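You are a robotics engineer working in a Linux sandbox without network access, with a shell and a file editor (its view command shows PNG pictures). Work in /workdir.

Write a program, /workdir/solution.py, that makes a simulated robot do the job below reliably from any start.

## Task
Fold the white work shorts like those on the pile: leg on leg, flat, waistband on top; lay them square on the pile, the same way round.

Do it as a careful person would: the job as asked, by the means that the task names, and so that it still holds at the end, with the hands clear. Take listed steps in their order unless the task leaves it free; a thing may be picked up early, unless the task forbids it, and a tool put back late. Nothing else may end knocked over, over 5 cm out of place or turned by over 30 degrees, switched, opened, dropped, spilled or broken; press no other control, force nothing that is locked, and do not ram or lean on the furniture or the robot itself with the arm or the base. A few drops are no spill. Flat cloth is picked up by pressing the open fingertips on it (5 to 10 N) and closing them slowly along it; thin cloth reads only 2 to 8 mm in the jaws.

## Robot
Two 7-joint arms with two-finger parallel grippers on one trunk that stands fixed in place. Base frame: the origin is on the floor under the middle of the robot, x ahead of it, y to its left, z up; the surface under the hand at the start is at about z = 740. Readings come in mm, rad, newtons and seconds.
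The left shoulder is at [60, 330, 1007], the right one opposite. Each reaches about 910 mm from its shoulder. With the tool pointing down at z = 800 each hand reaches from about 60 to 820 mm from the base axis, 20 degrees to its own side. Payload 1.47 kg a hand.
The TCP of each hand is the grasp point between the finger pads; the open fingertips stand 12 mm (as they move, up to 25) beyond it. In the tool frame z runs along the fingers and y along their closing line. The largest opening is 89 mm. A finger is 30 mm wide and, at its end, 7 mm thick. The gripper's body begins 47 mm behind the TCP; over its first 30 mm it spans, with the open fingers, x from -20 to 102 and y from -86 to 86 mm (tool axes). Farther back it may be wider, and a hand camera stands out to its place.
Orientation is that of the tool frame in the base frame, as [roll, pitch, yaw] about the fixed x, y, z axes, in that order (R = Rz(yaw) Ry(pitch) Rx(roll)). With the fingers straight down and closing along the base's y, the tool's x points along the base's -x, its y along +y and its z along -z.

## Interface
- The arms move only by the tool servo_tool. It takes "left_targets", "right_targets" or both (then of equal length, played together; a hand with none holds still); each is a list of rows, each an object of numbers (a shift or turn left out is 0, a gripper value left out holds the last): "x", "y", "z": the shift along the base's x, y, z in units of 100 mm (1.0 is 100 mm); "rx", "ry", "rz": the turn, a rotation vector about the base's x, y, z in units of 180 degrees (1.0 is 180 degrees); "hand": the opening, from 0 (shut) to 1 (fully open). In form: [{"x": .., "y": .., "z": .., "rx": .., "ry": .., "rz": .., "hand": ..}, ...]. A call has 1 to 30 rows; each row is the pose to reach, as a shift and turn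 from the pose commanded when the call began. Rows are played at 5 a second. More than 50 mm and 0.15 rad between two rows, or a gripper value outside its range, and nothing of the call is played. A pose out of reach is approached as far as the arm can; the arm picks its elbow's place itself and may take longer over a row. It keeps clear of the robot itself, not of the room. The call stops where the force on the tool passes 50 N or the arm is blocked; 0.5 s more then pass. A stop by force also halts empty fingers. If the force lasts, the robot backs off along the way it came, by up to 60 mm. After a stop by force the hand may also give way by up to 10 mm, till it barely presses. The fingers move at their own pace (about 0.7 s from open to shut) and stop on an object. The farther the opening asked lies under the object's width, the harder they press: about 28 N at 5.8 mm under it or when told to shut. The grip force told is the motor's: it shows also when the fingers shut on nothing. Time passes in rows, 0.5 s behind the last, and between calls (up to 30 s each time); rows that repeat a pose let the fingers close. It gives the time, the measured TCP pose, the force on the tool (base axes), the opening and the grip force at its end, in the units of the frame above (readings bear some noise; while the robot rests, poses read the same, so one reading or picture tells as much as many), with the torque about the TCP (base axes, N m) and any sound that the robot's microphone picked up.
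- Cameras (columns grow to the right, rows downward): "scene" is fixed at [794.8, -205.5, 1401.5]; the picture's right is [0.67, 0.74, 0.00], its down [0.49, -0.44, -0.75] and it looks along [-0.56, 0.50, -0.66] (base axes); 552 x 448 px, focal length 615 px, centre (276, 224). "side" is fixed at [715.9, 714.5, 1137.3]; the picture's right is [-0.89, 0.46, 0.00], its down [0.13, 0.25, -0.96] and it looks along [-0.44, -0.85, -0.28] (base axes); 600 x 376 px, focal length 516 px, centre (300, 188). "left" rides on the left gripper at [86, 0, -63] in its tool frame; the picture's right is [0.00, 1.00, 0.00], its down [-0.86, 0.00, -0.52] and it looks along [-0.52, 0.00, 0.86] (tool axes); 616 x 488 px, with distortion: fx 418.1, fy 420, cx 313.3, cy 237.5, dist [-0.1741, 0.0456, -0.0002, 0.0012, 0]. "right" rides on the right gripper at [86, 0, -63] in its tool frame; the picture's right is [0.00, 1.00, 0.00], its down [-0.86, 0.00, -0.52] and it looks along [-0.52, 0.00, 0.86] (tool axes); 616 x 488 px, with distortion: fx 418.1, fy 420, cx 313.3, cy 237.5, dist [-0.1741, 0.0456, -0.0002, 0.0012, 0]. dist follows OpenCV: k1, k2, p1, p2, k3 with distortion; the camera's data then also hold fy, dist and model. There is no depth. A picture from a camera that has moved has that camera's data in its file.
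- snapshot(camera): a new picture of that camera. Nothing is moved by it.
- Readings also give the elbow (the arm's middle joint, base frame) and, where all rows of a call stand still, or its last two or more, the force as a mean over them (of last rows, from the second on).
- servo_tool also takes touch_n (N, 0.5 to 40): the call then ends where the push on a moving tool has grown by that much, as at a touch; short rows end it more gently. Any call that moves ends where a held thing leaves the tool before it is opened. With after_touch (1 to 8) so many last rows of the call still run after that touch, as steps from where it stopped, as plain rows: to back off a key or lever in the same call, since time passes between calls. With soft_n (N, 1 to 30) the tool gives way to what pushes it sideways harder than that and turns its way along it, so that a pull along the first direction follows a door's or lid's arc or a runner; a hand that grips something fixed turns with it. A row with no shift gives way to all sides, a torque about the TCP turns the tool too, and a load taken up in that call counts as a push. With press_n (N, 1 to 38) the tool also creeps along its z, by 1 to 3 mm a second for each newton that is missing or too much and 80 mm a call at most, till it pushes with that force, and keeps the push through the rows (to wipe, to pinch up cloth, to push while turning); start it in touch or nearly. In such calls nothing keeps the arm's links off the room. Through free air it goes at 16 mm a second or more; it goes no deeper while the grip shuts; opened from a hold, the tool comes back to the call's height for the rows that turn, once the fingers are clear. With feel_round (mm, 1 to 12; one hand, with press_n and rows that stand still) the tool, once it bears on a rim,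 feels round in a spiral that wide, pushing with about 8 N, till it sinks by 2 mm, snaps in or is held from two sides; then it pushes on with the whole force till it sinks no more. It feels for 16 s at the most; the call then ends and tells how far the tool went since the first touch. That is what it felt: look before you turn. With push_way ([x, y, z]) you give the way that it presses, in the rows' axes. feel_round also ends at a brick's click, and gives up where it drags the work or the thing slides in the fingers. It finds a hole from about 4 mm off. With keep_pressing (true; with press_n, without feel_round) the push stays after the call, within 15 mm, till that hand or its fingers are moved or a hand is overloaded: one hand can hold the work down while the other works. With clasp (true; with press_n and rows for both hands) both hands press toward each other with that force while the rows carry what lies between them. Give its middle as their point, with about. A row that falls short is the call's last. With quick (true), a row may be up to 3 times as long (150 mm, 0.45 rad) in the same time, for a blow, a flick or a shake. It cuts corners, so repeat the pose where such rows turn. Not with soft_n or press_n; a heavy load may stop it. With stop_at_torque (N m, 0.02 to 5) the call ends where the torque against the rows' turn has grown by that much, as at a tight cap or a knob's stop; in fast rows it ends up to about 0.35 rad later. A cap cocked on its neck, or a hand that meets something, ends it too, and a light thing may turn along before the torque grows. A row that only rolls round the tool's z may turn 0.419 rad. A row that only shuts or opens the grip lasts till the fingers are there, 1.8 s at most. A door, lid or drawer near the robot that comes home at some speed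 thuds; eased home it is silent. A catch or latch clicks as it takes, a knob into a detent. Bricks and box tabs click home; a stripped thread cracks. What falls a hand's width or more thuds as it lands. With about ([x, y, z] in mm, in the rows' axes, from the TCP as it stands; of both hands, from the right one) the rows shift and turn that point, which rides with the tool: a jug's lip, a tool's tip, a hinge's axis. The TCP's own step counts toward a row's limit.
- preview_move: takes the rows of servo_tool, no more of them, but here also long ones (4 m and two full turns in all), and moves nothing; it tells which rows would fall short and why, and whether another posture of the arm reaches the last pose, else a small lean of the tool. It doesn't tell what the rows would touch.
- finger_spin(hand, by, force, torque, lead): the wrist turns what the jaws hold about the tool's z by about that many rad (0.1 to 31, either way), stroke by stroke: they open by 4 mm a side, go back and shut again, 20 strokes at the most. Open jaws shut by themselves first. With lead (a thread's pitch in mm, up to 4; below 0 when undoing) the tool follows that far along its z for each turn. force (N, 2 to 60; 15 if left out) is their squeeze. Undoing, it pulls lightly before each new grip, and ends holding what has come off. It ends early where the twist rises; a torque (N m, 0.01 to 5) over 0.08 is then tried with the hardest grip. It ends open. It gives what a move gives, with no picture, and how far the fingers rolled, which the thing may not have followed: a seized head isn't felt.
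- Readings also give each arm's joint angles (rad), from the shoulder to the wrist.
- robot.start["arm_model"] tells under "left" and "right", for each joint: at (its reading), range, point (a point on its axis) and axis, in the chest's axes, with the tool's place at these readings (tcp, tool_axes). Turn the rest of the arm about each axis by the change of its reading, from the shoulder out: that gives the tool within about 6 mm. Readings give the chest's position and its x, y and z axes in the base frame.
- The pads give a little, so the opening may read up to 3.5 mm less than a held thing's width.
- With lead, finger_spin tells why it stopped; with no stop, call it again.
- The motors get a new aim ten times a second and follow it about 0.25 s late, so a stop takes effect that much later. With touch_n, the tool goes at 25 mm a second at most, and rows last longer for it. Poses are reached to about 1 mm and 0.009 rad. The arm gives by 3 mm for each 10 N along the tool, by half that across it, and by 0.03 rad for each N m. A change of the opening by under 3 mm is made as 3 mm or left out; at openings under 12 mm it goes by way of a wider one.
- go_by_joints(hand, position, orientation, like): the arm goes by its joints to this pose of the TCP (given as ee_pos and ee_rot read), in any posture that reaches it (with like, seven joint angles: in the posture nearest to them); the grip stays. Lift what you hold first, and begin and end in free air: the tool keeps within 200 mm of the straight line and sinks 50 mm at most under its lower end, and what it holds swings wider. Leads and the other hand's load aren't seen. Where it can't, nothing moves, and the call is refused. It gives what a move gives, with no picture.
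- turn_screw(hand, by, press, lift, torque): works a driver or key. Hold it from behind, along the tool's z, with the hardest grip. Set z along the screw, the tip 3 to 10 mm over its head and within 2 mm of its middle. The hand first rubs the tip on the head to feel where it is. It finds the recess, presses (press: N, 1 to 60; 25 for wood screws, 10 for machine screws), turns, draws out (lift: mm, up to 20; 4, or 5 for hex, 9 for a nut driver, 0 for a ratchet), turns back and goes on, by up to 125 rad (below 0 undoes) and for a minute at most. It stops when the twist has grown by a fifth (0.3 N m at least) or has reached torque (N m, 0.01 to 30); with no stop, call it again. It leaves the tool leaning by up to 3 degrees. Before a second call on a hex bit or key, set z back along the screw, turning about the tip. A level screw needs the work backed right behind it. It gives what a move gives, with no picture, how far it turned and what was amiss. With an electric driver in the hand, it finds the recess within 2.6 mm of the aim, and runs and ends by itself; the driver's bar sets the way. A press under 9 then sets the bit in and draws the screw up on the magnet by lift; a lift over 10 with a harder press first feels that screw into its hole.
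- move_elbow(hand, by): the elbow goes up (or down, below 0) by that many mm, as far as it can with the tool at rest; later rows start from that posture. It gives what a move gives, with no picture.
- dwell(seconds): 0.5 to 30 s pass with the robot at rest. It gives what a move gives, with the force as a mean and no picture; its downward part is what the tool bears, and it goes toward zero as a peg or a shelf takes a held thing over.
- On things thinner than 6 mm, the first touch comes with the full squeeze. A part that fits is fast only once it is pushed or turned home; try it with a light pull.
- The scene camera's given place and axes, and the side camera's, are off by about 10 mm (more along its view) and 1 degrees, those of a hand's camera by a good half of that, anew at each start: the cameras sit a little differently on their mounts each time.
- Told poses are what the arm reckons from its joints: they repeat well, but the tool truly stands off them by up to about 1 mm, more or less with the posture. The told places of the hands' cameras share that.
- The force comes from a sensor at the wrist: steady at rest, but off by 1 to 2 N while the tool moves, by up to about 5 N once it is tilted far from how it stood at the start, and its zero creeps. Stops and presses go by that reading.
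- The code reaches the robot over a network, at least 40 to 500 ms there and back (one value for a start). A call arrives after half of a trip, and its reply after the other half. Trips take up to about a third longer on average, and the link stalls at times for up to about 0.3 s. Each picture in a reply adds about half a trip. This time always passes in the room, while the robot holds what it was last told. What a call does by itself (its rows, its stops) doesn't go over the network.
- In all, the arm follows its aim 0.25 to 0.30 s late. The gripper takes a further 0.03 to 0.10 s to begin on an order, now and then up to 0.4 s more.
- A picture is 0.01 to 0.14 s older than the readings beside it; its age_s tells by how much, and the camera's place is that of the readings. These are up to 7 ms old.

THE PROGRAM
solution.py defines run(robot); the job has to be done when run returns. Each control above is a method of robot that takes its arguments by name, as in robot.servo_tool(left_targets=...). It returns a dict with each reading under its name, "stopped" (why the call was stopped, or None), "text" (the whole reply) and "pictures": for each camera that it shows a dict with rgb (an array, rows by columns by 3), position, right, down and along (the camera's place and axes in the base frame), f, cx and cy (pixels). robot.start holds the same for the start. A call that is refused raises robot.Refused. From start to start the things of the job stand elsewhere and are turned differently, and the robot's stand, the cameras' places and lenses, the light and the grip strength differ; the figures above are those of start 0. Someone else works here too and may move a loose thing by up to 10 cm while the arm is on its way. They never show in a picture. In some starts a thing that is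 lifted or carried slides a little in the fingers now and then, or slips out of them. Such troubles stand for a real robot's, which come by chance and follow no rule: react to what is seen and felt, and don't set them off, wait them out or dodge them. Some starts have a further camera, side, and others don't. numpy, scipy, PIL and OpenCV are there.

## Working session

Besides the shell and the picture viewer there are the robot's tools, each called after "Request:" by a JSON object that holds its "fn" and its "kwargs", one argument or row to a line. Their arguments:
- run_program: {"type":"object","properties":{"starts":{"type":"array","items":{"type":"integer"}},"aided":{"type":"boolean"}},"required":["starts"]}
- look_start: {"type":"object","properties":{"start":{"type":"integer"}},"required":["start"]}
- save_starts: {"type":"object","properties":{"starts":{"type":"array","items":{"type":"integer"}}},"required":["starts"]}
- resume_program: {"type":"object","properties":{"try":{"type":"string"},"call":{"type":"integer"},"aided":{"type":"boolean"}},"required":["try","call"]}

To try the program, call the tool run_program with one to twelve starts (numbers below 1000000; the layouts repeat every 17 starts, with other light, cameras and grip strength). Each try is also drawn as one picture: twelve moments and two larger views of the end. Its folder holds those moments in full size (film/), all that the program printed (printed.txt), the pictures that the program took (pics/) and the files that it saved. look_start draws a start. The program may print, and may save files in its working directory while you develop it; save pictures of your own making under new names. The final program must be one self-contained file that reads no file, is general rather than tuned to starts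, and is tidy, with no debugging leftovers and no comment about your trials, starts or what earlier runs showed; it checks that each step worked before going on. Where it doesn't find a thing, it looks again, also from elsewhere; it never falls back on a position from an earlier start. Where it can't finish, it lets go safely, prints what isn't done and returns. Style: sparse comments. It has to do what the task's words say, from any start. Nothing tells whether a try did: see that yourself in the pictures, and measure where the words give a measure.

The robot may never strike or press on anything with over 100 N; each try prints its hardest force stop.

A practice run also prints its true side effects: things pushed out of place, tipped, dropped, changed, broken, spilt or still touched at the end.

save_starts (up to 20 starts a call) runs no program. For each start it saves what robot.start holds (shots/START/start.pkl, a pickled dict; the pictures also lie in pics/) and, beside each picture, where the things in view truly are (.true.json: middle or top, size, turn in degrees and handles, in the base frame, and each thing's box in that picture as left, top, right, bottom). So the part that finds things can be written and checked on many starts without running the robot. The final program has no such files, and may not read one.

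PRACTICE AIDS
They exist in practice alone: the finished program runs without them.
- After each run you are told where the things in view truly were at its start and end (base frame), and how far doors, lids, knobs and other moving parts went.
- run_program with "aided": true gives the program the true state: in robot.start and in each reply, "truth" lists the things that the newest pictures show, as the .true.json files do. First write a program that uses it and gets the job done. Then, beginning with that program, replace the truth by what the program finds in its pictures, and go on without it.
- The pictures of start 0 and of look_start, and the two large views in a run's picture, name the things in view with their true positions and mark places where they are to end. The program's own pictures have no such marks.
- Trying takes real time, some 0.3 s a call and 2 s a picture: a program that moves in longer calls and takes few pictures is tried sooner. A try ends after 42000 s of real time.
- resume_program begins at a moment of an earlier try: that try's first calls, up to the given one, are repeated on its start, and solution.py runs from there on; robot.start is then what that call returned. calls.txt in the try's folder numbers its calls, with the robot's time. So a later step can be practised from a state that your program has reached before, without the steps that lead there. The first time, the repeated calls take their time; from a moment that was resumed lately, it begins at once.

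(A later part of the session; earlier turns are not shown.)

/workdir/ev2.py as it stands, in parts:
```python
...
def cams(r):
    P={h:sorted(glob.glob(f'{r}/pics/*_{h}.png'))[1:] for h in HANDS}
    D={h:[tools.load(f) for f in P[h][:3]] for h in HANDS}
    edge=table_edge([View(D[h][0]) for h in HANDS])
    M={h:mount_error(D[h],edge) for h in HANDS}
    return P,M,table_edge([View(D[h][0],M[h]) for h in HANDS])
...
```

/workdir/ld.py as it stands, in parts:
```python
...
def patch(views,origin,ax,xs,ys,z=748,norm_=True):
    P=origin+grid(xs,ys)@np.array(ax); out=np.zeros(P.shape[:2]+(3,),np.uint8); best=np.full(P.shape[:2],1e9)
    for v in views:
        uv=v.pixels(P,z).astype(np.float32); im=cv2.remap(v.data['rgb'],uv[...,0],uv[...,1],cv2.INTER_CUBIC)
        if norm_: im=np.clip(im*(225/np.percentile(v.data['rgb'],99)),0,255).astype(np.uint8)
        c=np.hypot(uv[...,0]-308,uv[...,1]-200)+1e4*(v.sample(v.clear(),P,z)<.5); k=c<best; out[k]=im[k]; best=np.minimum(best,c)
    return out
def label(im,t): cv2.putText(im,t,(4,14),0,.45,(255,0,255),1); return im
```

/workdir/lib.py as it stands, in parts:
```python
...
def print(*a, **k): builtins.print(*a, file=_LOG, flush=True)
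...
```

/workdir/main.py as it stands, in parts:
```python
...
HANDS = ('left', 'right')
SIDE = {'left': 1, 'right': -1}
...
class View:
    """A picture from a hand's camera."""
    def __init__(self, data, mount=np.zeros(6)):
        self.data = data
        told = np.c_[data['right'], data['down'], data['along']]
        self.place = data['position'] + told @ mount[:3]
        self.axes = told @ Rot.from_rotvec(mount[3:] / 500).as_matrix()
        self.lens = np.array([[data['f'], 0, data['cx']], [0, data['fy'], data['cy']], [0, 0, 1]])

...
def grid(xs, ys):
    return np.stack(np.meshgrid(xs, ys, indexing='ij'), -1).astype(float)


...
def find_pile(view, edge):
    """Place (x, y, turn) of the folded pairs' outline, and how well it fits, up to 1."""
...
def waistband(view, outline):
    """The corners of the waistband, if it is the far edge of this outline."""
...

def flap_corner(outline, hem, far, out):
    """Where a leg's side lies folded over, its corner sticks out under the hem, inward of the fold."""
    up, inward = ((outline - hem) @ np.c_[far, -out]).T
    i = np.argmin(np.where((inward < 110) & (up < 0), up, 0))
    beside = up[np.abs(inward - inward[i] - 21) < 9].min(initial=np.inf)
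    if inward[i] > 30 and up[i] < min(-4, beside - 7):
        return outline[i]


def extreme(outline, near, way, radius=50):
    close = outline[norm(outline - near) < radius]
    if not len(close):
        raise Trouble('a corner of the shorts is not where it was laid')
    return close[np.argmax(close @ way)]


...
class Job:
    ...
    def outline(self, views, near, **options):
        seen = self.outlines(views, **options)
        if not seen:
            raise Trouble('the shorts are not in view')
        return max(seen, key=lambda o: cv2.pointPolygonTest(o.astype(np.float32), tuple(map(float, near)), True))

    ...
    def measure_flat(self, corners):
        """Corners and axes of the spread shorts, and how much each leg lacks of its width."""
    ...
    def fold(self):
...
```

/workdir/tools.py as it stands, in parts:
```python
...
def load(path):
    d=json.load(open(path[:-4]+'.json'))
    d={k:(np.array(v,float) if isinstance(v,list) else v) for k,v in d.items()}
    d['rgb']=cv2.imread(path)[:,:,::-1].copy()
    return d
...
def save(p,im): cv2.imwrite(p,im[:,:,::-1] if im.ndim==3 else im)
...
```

View /workdir/pics/s1.png

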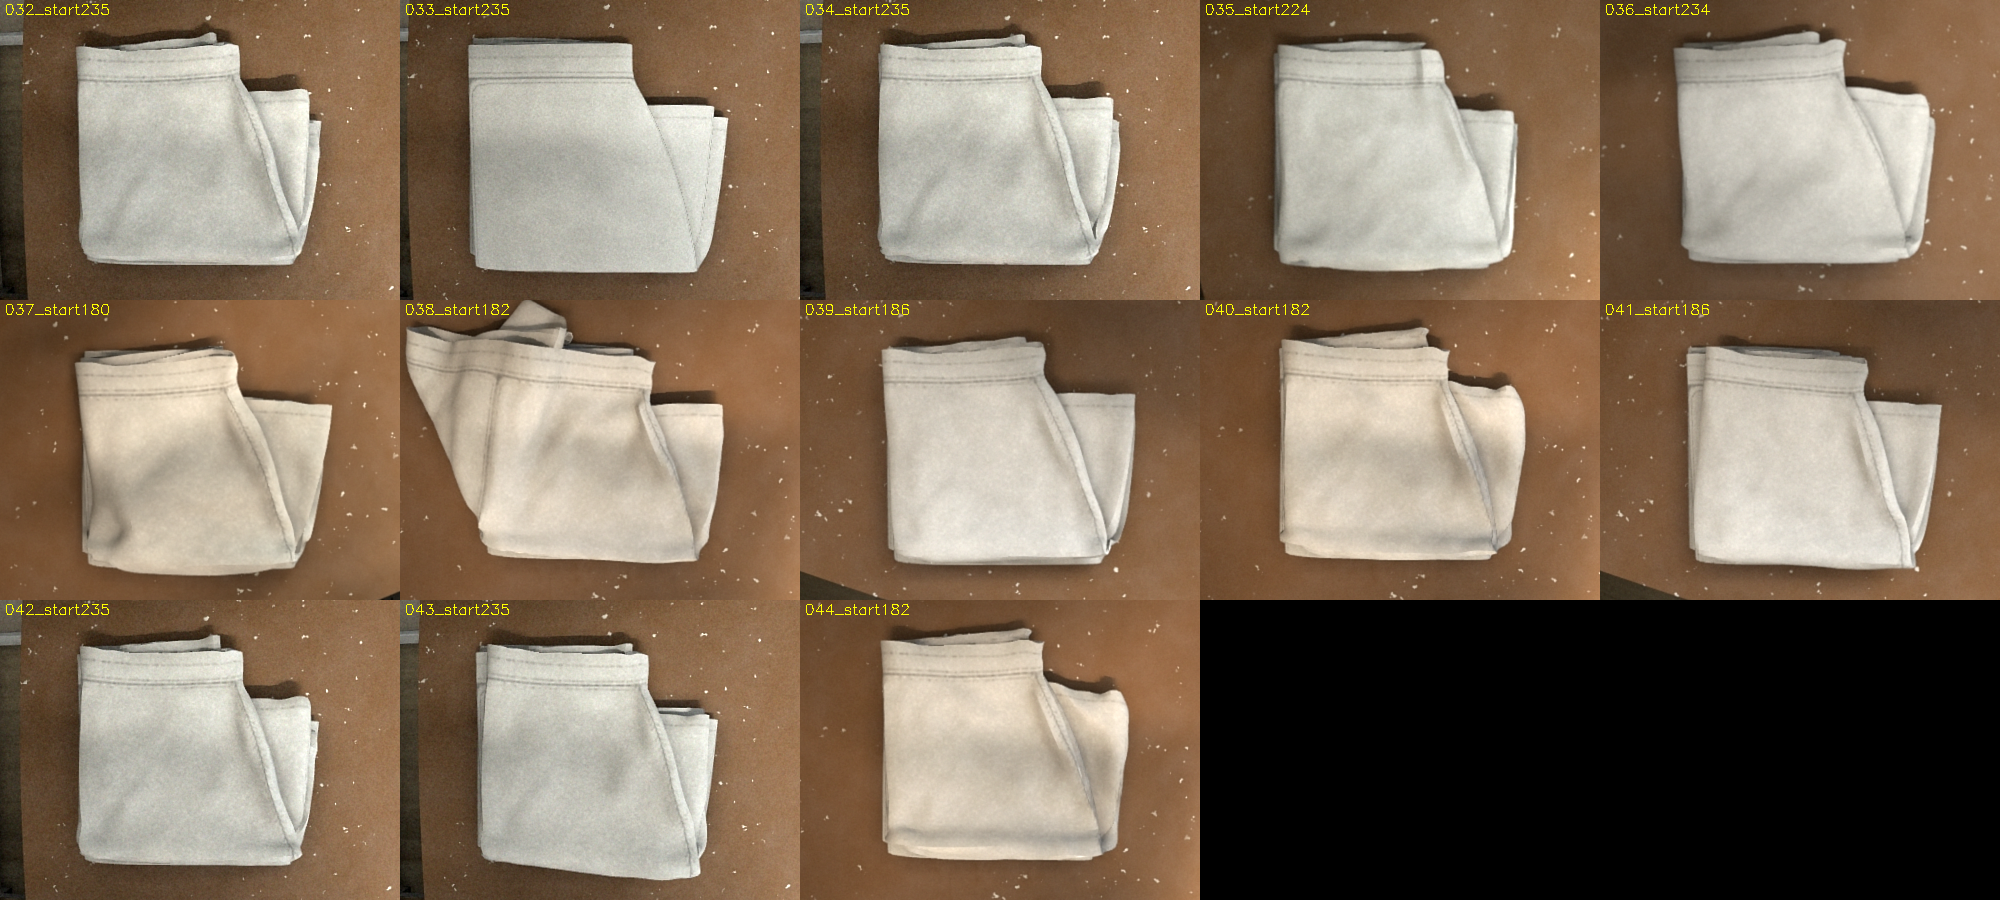

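```bash
cd /workdir; cp main.py main_044.py; cp main_031.py solution.py; diff main_017.py main_018_laidcorner.py; for r in runs/02[0-4]*; do echo $r $(cat $r/printed.txt | tr '\n' '|' | cut -c1-300); done; cat rw.py | head -30
```

```text
16a17
> WAD = 8.4  # both legs lie thinner than this in the jaws
418a420,431
>     def firm_up(self, h):
>         """Eases the pinched cloth off the table; jaws that a wad props open would lose the lower layers."""
>         down = {k: self.at(k) for k in HANDS}
>         up = {k: p + (0, 0, 17, 0, 0, 0) for k, p in down.items()}
>         self.move(up)
>         for _ in range(2):
>             if self.state[h + '_width'] > WAD:
>                 self.grip([h], .3)
>                 self.move({h: down[h] - (0, 0, 15, 0, 0, 0)}, step=5, touch_n=4)
>                 self.grip([h], 0, press_n=7)
>                 self.move({h: up[h]})
> 
439,440c452,453
<         self.edge = self.room = self.pile = self.home = self.shorts = None
<         self.lifted, self.retakes = False, 0
---
>         self.edge = self.pile = self.home = self.shorts = None
>         self.room, self.lifted, self.laid, self.retakes = -620, False, False, 0
466c479
<         self.room = max([o[:, 1].max() + 30 for o in things] + [-620])
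---
>         self.room = max([o[:, 1].max() + 30 for o in things] + [self.room])
483c496
<             seen = [s for s in seen if s[1][1] < self.pile[1] + 100 and s[1][0] > self.edge]
---
>             seen = [s for s in seen if self.room < s[1][1] < self.pile[1] + 100 and s[1][0] > self.edge]
551c564
<     def take_first_corner(self, tip, band, seam):
---
>     def take_first_corner(self, tip, band, seam, **options):
560c573
<         self.take('left', spot, left_of(ridge), left_of(ridge) * np.sign(left_of(ridge) @ seam), yaw)
---
>         self.take('left', spot, left_of(ridge), left_of(ridge) * np.sign(left_of(ridge) @ seam), yaw, **options)
604a618,619
>             if not usable.any():
>                 raise Trouble('the shorts are out of reach')
628a644,655
>     def on_pile(self):
>         """Outline of the pile with what lies on it, in the pile's axes."""
>         view = self.arms.look('left', self.pile[:2], 560, self.pile[2])
>         outline = self.outline([view], self.pile[:2], z=PILE_TOP + 18, with_pile=True)
>         return (outline - self.pile[:2]) @ axes(self.pile[2]).T
> 
>     def take_laid_corner(self):
>         """Takes shorts that were laid badly by the upper corner of their waistband."""
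>         self.laid, frame = False, axes(self.pile[2])
>         tip = self.pile[:2] + extreme(self.on_pile(), FOLDED[1], (1, -1), 35) @ frame
>         return self.take_first_corner(tip, frame[1], -frame[0], opening=.4, surface=PILE_TOP)
> 
724,728c751,761
<         corner = self.find_first_corner()
<         if not corner:
<             self.open_out(self.outline(self.overview(self.shorts), self.shorts))
<             raise Trouble('no corner of the waistband was found')
<         yaw = self.take_first_corner(*corner)
---
>         """Gets a corner of the waistband into each hand; returns the yaws at which it runs straight between them."""
>         if self.laid:
>             yaw = self.take_laid_corner()
>         elif self.lifted:
>             return self.retake_waist()
>         else:
>             corner = self.find_first_corner()
>             if not corner:
>                 self.open_out(self.outline(self.overview(self.shorts), self.shorts))
>                 raise Trouble('no corner of the waistband was found')
>             yaw = self.take_first_corner(*corner)
732c765
<         corners = self.lay_flat(self.retake_waist() if self.lifted else self.take_waist())
---
>         corners = self.lay_flat(self.take_waist())
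863a897
>         arms.firm_up('right')
872a907
>         self.laid = True
889,890c924
<         view = self.arms.look('left', self.pile[:2], 560, self.pile[2])
<         local = (self.outline([view], self.pile[:2], z=PILE_TOP + 18, with_pile=True) - self.pile[:2]) @ axes(self.pile[2]).T
---
>         local = self.on_pile()
runs/020_start180 state t 191.8 w 5.9 4.4 F [-0.4, -0.8, -2.0] [0.1, 1.5, -1.0] lean [0.56, 0.66] gap 232 tipR [625.0, 338.0, 1060.0] [[607.0, 316.0, 888.0], [689.0, 518.0, 745.0], [758.0, 508.0, 790.0], [706.0, 388.0, 844.0]]|
runs/021_start180 state t 188.3 w 5.9 10.4 F [-0.1, -0.6, -2.3] [-0.2, 0.6, -0.8] lean [-0.01, -0.0] gap 236 tipR [522.0, -212.0, 1081.0] [[514.0, -235.0, 898.0], [511.0, -26.0, 753.0], [590.0, -53.0, 811.0], [594.0, -126.0, 856.0]]|
runs/022_start182 start 227.3 3.9 12.0|carried 244.1 3.6 7.3|carried 247.9 3.6 6.4|carried 251.6 3.6 5.6|182 None [23. 2. -1. 3.]|end t 268.0 w 88.5 88.8 F [-0.2, 1.1, 0.0] [0.2, -0.2, 0.3] lean [0.5, -0.0] gap 957 tipR [380.0, -450.0, 1131.0] [[501.0, 382.0, 773.0], [558.0, 371.0, 779.0], [638.0, 490.0, 768.0], [6
runs/023_start182 None|fold the second corner of the waistband was not found 411.5|None|fold the waistband did not come free 492.5|None|
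runs/024_start186 start 201.9 8.8 12.4|carried 210.6 5.6 8.4|carried 213.5 5.6 6.4|carried 216.8 6.0 6.4|186 None [11. 2. -3. 8.]|end t 230.7 w 88.4 88.8 F [-0.2, -0.6, 0.0] [-0.1, 0.3, 0.0] lean [0.5, -0.0] gap 819 tipR [381.0, -450.0, 1130.0] [[641.0, 261.0, 772.0], [655.0, 258.0, 787.0], [676.0, 415.0, 786.0], [
import sys
from ld import *
# rectified pairs of overviews with true corners; argv: run starts...
rows=[]
for R in runs(sys.argv[1]):
    if str(R.k) not in sys.argv[2:]: continue
    vs=R.views('retake_waist|measure_flat|take_waist'); ims=[]
    for i in range(0,len(vs)-1,2):
        mid=(vs[i].points([[308,200]],740)[0]+vs[i+1].points([[308,200]],740)[0])/2; res=2.8
        im=patch(vs[i:i+2],mid,np.eye(2),np.arange(350,-350,-res),np.arange(400,-400,-res))
        for j,c in enumerate(vs[i].truth.get('own_corners') or vs[i+1].truth.get('own_corners') or []):
            u=(int((400-(c[1]-mid[1]))/res),int((350-(c[0]-mid[0]))/res)); cv2.circle(im,u,4,[(0,255,255),(0,120,255),(255,0,0),(0,255,0)][j],1 if c[2]<744 else 2)
        ims.append(label(im,f'{R.k} {vs[i].tag[:9]} x{mid[0]:.0f} y{mid[1]:.0f}'))
    ims=ims[:14]; rows+=ims+[np.zeros_like(ims[0])]*(-len(ims)%7)
tools.save('pics/s1.png',tools.grid(rows,7,rows[0].shape[1],rows[0].shape[0]))
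```

```bash
cd /workdir; cat > /tmp/flap2.py <<'EOF'
import sys, glob, pickle, numpy as np, cv2
sys.path.insert(0,'/workdir'); sys.argv=sys.argv[:1]
import tools
from main import *
from ld import patch, label
from ev2 import cams
exec(open('ctx217.txt').read())
out=[]
for r in sorted(glob.glob('runs/025_*')+glob.glob('runs/026_*')+glob.glob('runs/027_*')+glob.glob('runs/031_*')):
    if r[5:8] in ('026','027'): M={h:np.array(m) for h,m in CTX[217]['mount'].items()}; edge=346.; skip=0; pile=np.array(CTX[217]['pile'])
    else:
        P,M,edge=cams(r); skip=8; pile=find_pile(View(tools.load(P['left'][3]),M['left']),edge)[0]
    F=sorted(glob.glob(r+'/pics/*_left.png')+glob.glob(r+'/pics/*_right.png'))[skip:]
    V=[(f,View(tools.load(f),M['left' if 'left' in f else 'right'])) for f in F]
    pairs=[i for i in range(len(V)-1) if abs(V[i][1].data['position'][2]-1300)<12 and abs(V[i+1][1].data['position'][2]-1300)<12 and 200<V[i][1].data['position'][0]-V[i+1][1].data['position'][0]<260]
    j=Job.__new__(Job); j.edge=edge; j.pile=pile
    for i in pairs:
        vs=[V[i][1],V[i+1][1]]; j.overview=lambda m:vs
        m=(vs[0].data['position'][:2]+vs[1].data['position'][:2])/2
        try:
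            o=j.outline(vs,m); c=waistband(vs[0],o)
            if not c: continue
            flat=j.measure_flat(c)
        except Trouble: continue
        out.append(dict(name=V[i][0][5:].replace('_start','_').replace('/pics/',' ')[:-4],views=vs,flat=flat,outline=o,edge=edge,pile=pile,corners=c))
        print(out[-1]['name'],{h:round(v) for h,v in flat.lack.items()},flat.flap)
pickle.dump(out,open('/tmp/flats.pkl','wb'))
EOF
python3 /tmp/flap2.py | awk '{print}' | cut -c1-150 | grep -v "'left': -\?[0-9], 'right': -\?[0-9]}" ; cat > /tmp/flap3.py <<'EOF'
import sys,pickle,numpy as np,cv2
sys.path.insert(0,'/workdir')
import tools
from main import *
from ld import patch,label
ims=[]
for d in pickle.load(open('/tmp/flats.pkl','rb')):
    f=d['flat']
    for h in HANDS:
        if f.lack[h]>25:
            im=patch(d['views'][1:],f.hem[h],np.array([f.frame[0],SIDE[h]*f.frame[1]]),np.arange(200,-30,-1.),np.arange(-200,40,1.))
            ims.append(label(im,f"{d['name'][:11]} {h[0]}{f.lack[h]:.0f}{'F' if f.flap[h] is not None else ''}"))
tools.save('pics/s1.png',tools.grid(ims,8,240,230))
EOF
python3 /tmp/flap3.py
```

```text
025_204 074_left {'left': 16, 'right': 15} {'left': None, 'right': None}
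025_204 095_left {'left': 15, 'right': -6} {'left': None, 'right': None}
025_205 076_left {'left': 17, 'right': 144} {'left': None, 'right': None}
025_205 097_left {'left': 15, 'right': 74} {'left': None, 'right': None}
025_205 118_left {'left': 18, 'right': 135} {'left': None, 'right': array([ 274.00483335, -111.75319366])}
025_205 138_left {'left': 22, 'right': 43} {'left': None, 'right': None}
025_205 150_left {'left': 21, 'right': 42} {'left': None, 'right': None}
025_208 078_left {'left': 20, 'right': 0} {'left': None, 'right': None}
025_208 099_left {'left': 18, 'right': -6} {'left': None, 'right': None}
025_210 076_left {'left': 15, 'right': 21} {'left': None, 'right': None}
025_210 097_left {'left': 17, 'right': -2} {'left': None, 'right': None}
025_212 076_left {'left': 10, 'right': -1} {'left': None, 'right': None}
025_212 096_left {'left': 13, 'right': -11} {'left': None, 'right': None}
025_213 087_left {'left': 34, 'right': 12} {'left': None, 'right': None}
025_213 104_left {'left': -5, 'right': 12} {'left': None, 'right': None}
025_215 094_right {'left': -5, 'right': -10} {'left': None, 'right': None}
025_216 076_left {'left': 10, 'right': 7} {'left': None, 'right': None}
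025_216 097_left {'left': 10, 'right': -9} {'left': None, 'right': None}
025_217 189_right {'left': 12, 'right': -2} {'left': None, 'right': None}
025_217 207_right {'left': 12, 'right': -2} {'left': None, 'right': None}
026_217 077_right {'left': 1, 'right': 82} {'left': None, 'right': None}
026_217 094_right {'left': 70, 'right': 72} {'left': None, 'right': None}
027_217 078_right {'left': 2, 'right': 85} {'left': None, 'right': array([ 359.4222076 , -267.75802855])}
027_217 095_right {'left': 71, 'right': 74} {'left': None, 'right': None}
027_217 112_right {'left': 93, 'right': 169} {'left': None, 'right': None}
027_217 128_right {'left': 131, 'right': 83} {'left': None, 'right': array([ 339.02983536, -424.43023889])}
027_217 142_right {'left': 117, 'right': 81} {'left': None, 'right': array([ 338.04180477, -422.60169614])}
027_217 169_right {'left': 0, 'right': 76} {'left': None, 'right': array([ 343.00405503, -274.11881222])}
027_217 185_right {'left': -1, 'right': 65} {'left': None, 'right': array([ 345.01100455, -343.11925764])}
027_217 200_right {'left': -1, 'right': 106} {'left': None, 'right': None}
027_217 215_right {'left': 170, 'right': 96} {'left': None, 'right': None}
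027_217 228_right {'left': 165, 'right': 97} {'left': None, 'right': None}
027_217 255_right {'left': 0, 'right': 71} {'left': None, 'right': array([ 334.71843783, -268.99986617])}
027_217 270_right {'left': 12, 'right': 64} {'left': None, 'right': array([ 340.06782203, -342.47883681])}
027_217 285_right {'left': 7, 'right': 98} {'left': None, 'right': None}
027_217 300_right {'left': 186, 'right': 83} {'left': None, 'right': None}
027_217 313_right {'left': 185, 'right': 141} {'left': None, 'right': None}
031_222 076_left {'left': 2, 'right': 85} {'left': None, 'right': None}
031_222 097_left {'left': -2, 'right': 13} {'left': None, 'right': None}
031_226 074_right {'left': -1, 'right': 87} {'left': None, 'right': array([ 258.36378461, -227.99986617])}
031_231 076_left {'left': 5, 'right': 92} {'left': None, 'right': array([ 266.35908508, -106.        ])}
031_233 078_left {'left': 14, 'right': 5} {'left': None, 'right': None}
031_233 099_left {'left': 11, 'right': -2} {'left': None, 'right': None}
031_234 093_right {'left': -3, 'right': -10} {'left': None, 'right': None}
031_235 114_left {'left': 10, 'right': -1} {'left': None, 'right': None}
031_235 134_left {'left': 10, 'right': -10} {'left': None, 'right': None}
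031_236 075_left {'left': 5, 'right': 86} {'left': None, 'right': array([266.71817017,   1.30052827])}
031_237 079_left {'left': 0, 'right': 64} {'left': None, 'right': None}
031_237 100_left {'left': 7, 'right': 41} {'left': None, 'right': array([316.01128519, -77.04086923])}
031_237 120_left {'left': 5, 'right': 87} {'left': None, 'right': None}
031_237 140_left {'left': 156, 'right': 90} {'left': None, 'right': None}
031_237 151_left {'left': 159, 'right': 87} {'left': None, 'right': None}
031_237 176_left {'left': 6, 'right': 83} {'left': None, 'right': array([323.18112696,  10.71830366])}
```

View /workdir/pics/s1.png

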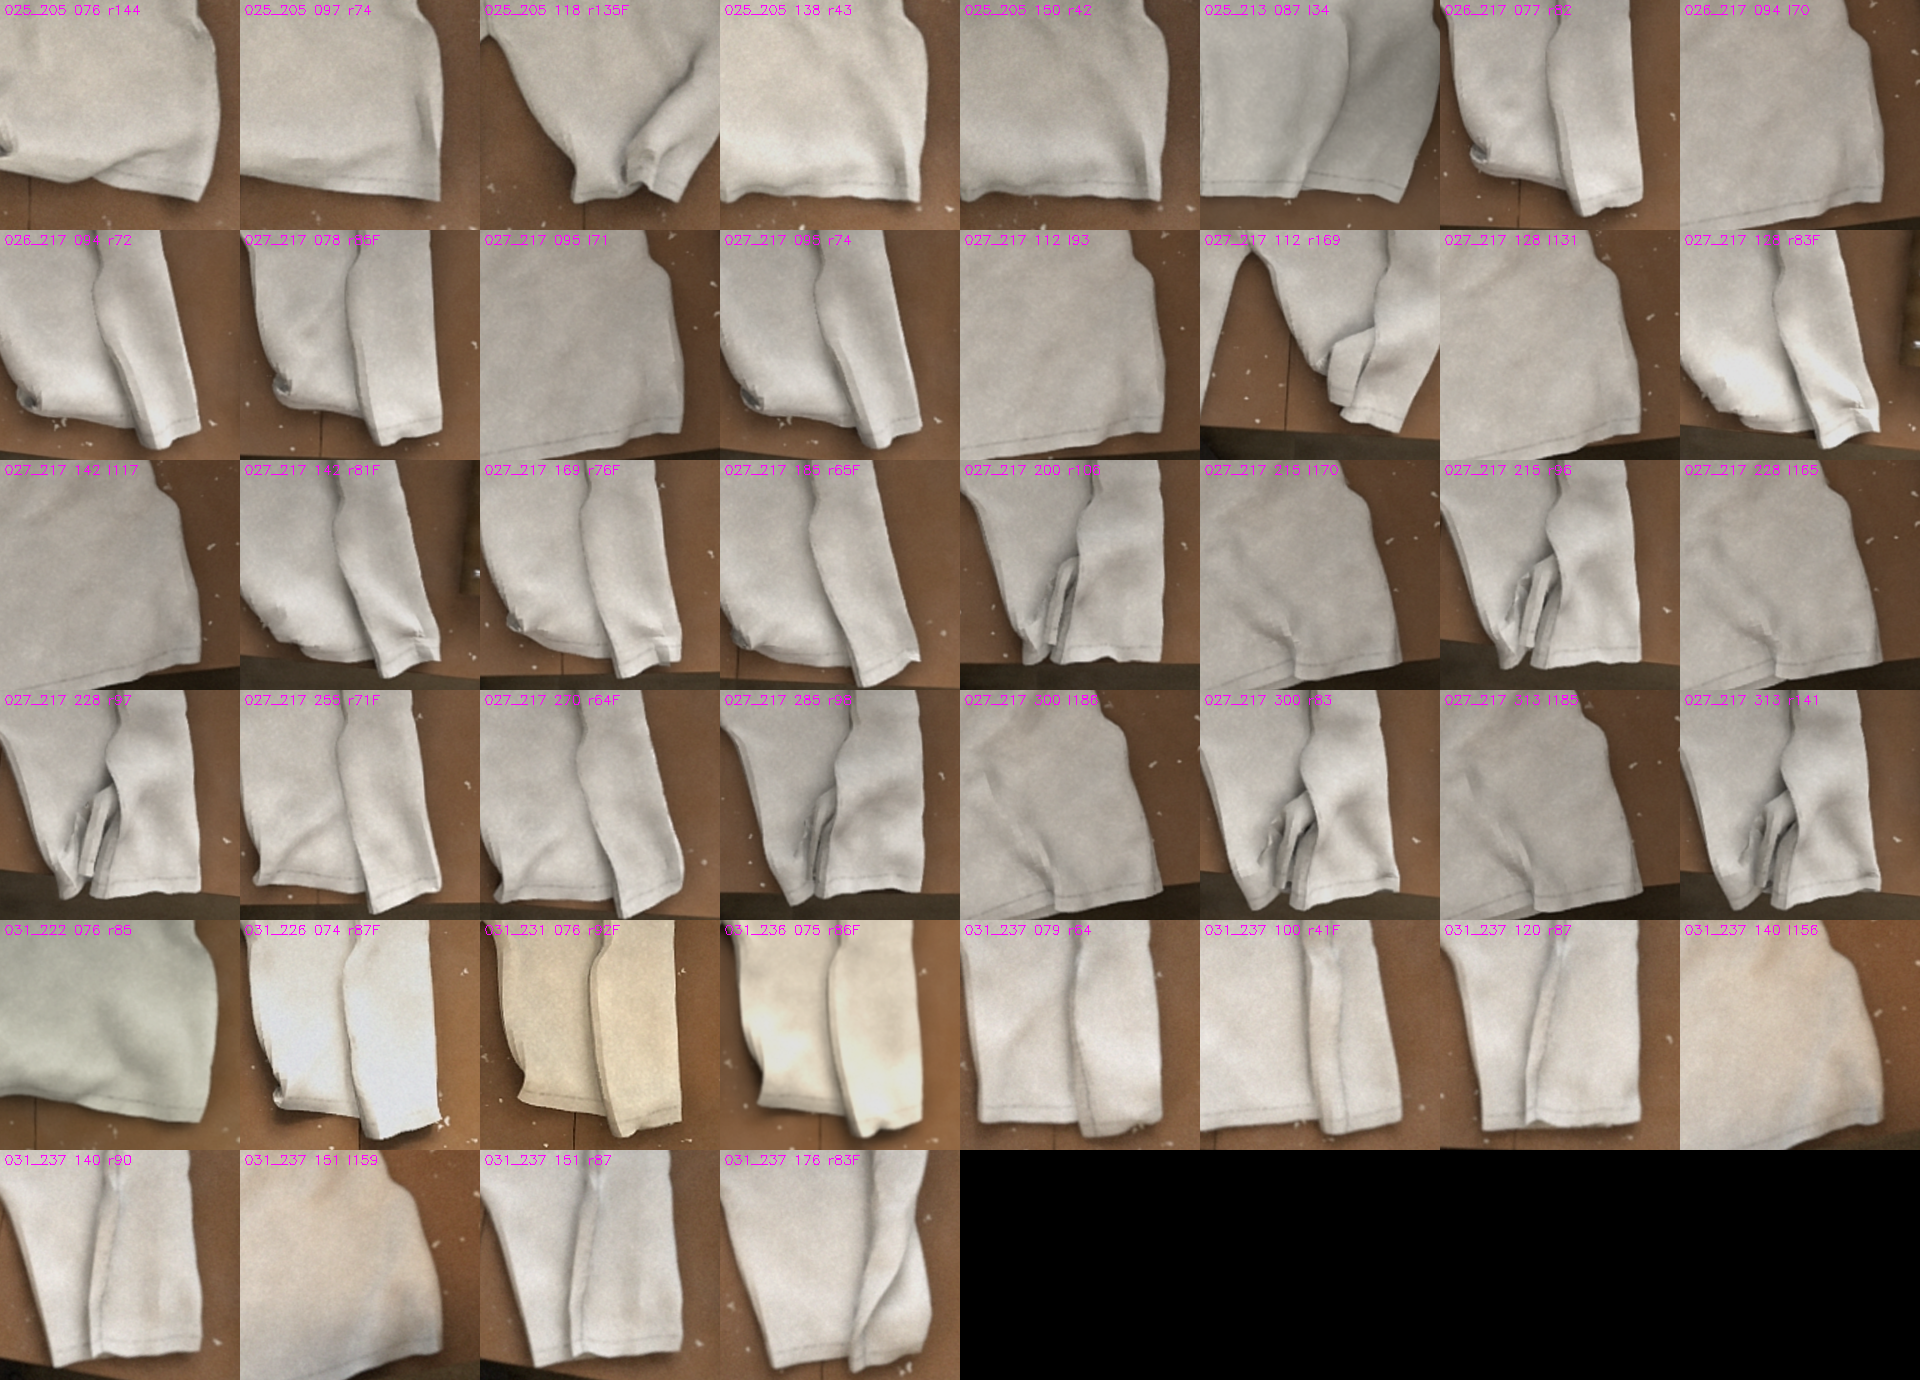

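```bash
cd /workdir; python3 - <<'EOF'
s=open('main.py').read()
a=s.index('def flap_corner'); b=s.index('def extreme')
s=s[:a]+'''def flap_corner(outline, hem, far, out):
    """Where a leg's side lies folded over, its corner makes a step in the hem, inward of the fold."""
    up, inward = ((outline - hem) @ np.c_[far, -out]).T
    low = np.nonzero((up < 3) & (inward > 32) & (inward < 100))[0]
    steps = [up[np.abs(inward - inward[i] - 24) < 9].min(initial=99) - up[i] for i in low]
    if max(steps, default=0) > 8:
        return outline[low[np.argmax(steps)]]


'''+s[b:]
open('main.py','w').write(s)
EOF
cat > /tmp/flap3.py <<'EOF'
import sys,pickle,numpy as np,cv2
sys.path.insert(0,'/workdir')
import tools
from main import *
from ld import patch,label
ims=[]; n=0
for d in pickle.load(open('/tmp/flats.pkl','rb')):
    f=d['flat']
    for h in HANDS:
        n+=1
        A=np.array([f.frame[0],SIDE[h]*f.frame[1]]); c=flap_corner(d['outline'],f.hem[h],*A)
        if (f.lack[h]>25 and h=='right') or c is not None:
            im=patch(d['views'][1:],f.hem[h],A,np.arange(200,-30,-1.),np.arange(-200,40,1.))
            for p,col in ((f.flap[h],(0,0,255)),(c,(255,0,0))):
                if p is not None: u,o=A@(p-f.hem[h]); cv2.circle(im,(int(200+o),int(200-u)),4,col,1+(col[0]>0))
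            ims.append(label(im,f"{d['name'][:11]} {h[0]}{f.lack[h]:.0f}"))
print(n)
tools.save('pics/s1.png',tools.grid(ims,8,240,230))
EOF
python3 /tmp/flap3.py
```

```text
156
```

View /workdir/pics/s1.png

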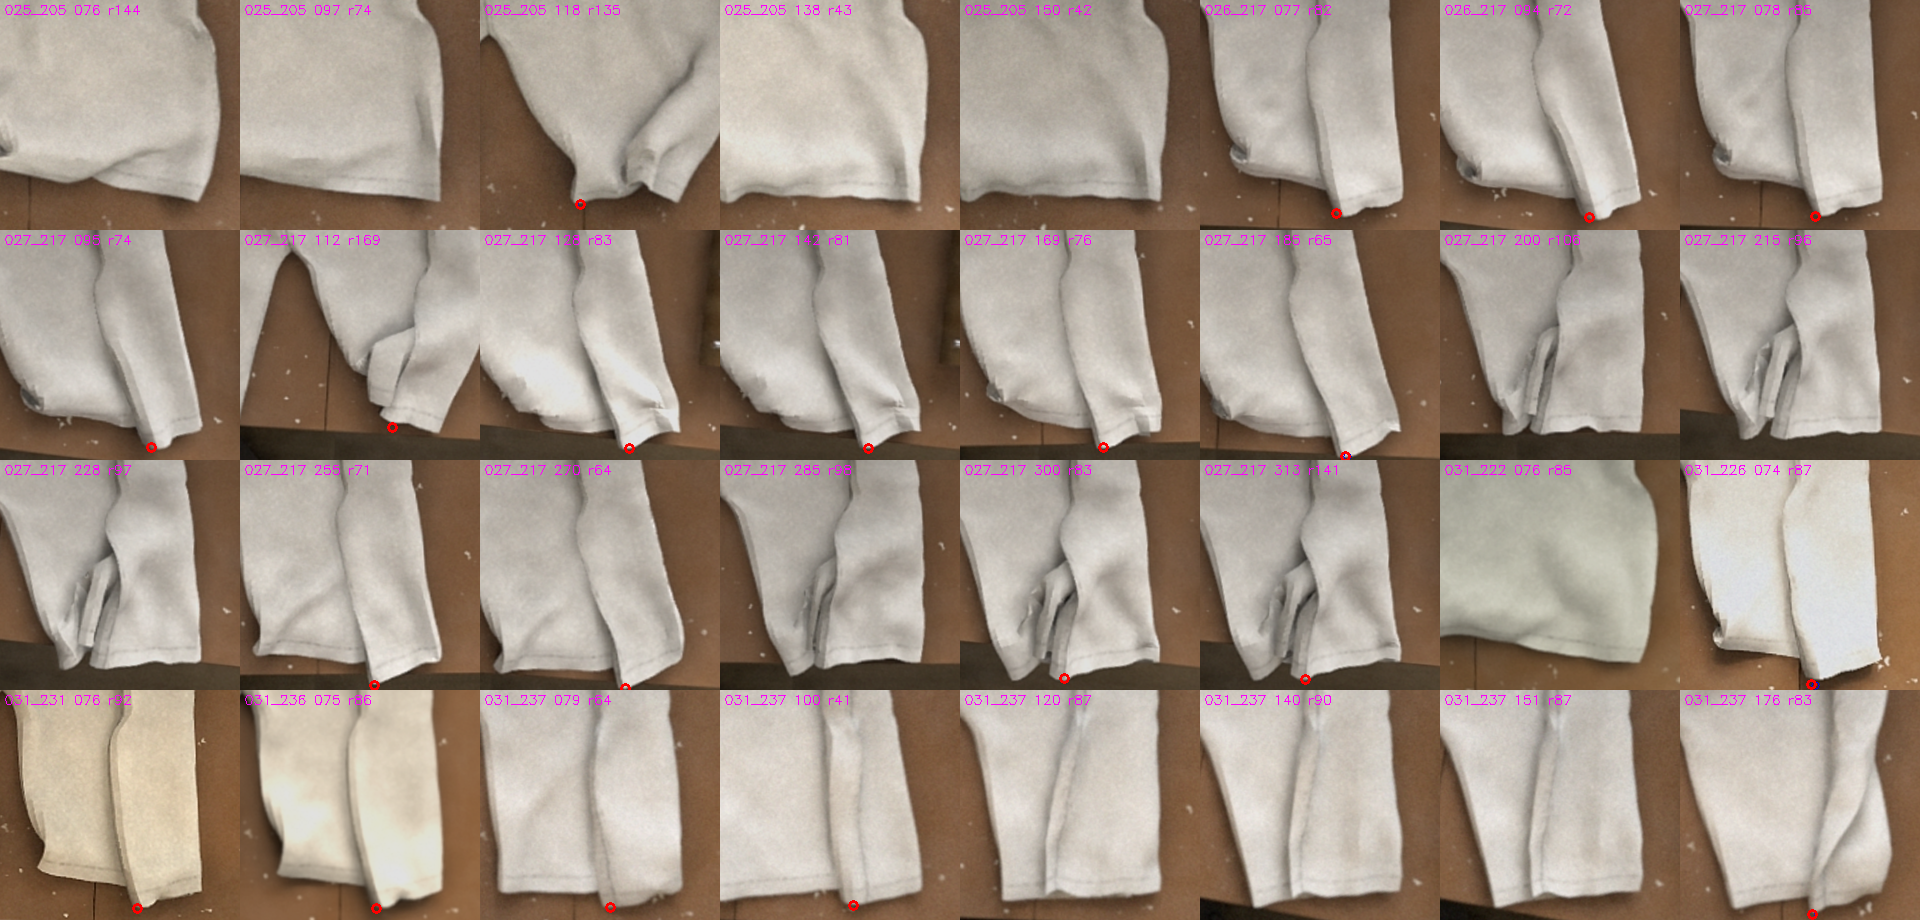

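```bash
cd /workdir; ls; diff main_031.py main.py; cmp solution.py main_031.py && echo same; wc -l main.py
```

```text
__pycache__
b3.py
cal.py
cp.py
ctx.py
ctx.txt
ctx217.txt
ctx235.txt
ctx5.txt
devtail.py
dry.py
dry2.py
dry3.py
ed13.py
ed14.py
el.py
el2.py
endview.py
ev.py
ev2.py
ev3.py
exp1.py
exp10.py
exp11.py
exp2.py
exp3.py
exp4.py
exp5.py
exp6.py
exp7.py
exp8.py
exp9.py
fin.py
fl.py
fp.py
frame.py
hf.py
hz.py
kin.py
ld.py
lib.py
log.txt
main.py
main_009.py
main_010.py
main_011.py
main_012.py
main_013.py
main_014.py
main_015.py
main_016.py
main_017.py
main_018_laidcorner.py
main_025.py
main_029.py
main_031.py
main_044.py
mk.sh
mont.py
off.py
pics
q1.py
q2.py
q3.py
q4.py
restail.py
runs
rw.py
sc.py
seq2.py
shots
show.py
so.py
so2.py
so3.py
solution.py
sq.py
sq.sh
stage.py
start0
t1.py
t2.py
tc.py
tc2.py
tc3.py
tc4.py
tc5.py
tc6.py
tc7.py
tc8.py
tools.py
vis.py
322c322
<     """Where a leg's side lies folded over, its corner sticks out under the hem, inward of the fold."""
---
>     """Where a leg's side lies folded over, its corner makes a step in the hem, inward of the fold."""
324,327c324,327
<     i = np.argmin(np.where((inward < 110) & (up < 0), up, 0))
<     beside = up[np.abs(inward - inward[i] - 21) < 9].min(initial=np.inf)
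<     if inward[i] > 30 and up[i] < min(-4, beside - 7):
<         return outline[i]
---
>     low = np.nonzero((up < 3) & (inward > 32) & (inward < 100))[0]
>     steps = [up[np.abs(inward - inward[i] - 24) < 9].min(initial=99) - up[i] for i in low]
>     if max(steps, default=0) > 8:
>         return outline[low[np.argmax(steps)]]
429,432c429,433
<     def firm_up(self, h):
<         """Eases the pinched cloth off the table; jaws that a wad props open would lose the lower layers."""
<         down = {k: self.at(k) for k in HANDS}
<         up = {k: p + (0, 0, 17, 0, 0, 0) for k, p in down.items()}
---
>     def firm_up(self, h, way):
>         """Eases the pinched cloth off the table; jaws that a wad props open would lose the lower layers.
> 
>         A new pinch a little to one side rolls the wad over, and a twist flattens it."""
>         up = {k: self.at(k) + (0, 0, 17, 0, 0, 0) for k in HANDS}
434c435
<         for _ in range(3):
---
>         for turn in (.5, -.5, .5):
436,437c437,439
<                 self.grip([h], .3)
<                 self.move({h: down[h] - (0, 0, 15, 0, 0, 0)}, step=5, touch_n=4)
---
>                 beside = up[h] + np.r_[5 * way, 0, 0, 0, 0]
>                 self.grip([h], .35)
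>                 self.move({h: beside}, {h: beside - (0, 0, 32, 0, 0, 0)}, step=5, touch_n=4)
439a442,443
>             if self.state[h + '_width'] > WAD:
>                 self.move({h: up[h] + (0, 0, 0, turn, 0, 0)}, {h: up[h]})
904c908
<         arms.firm_up('right')
---
>         arms.firm_up('right', left_of(across))
same
995 main.py
```

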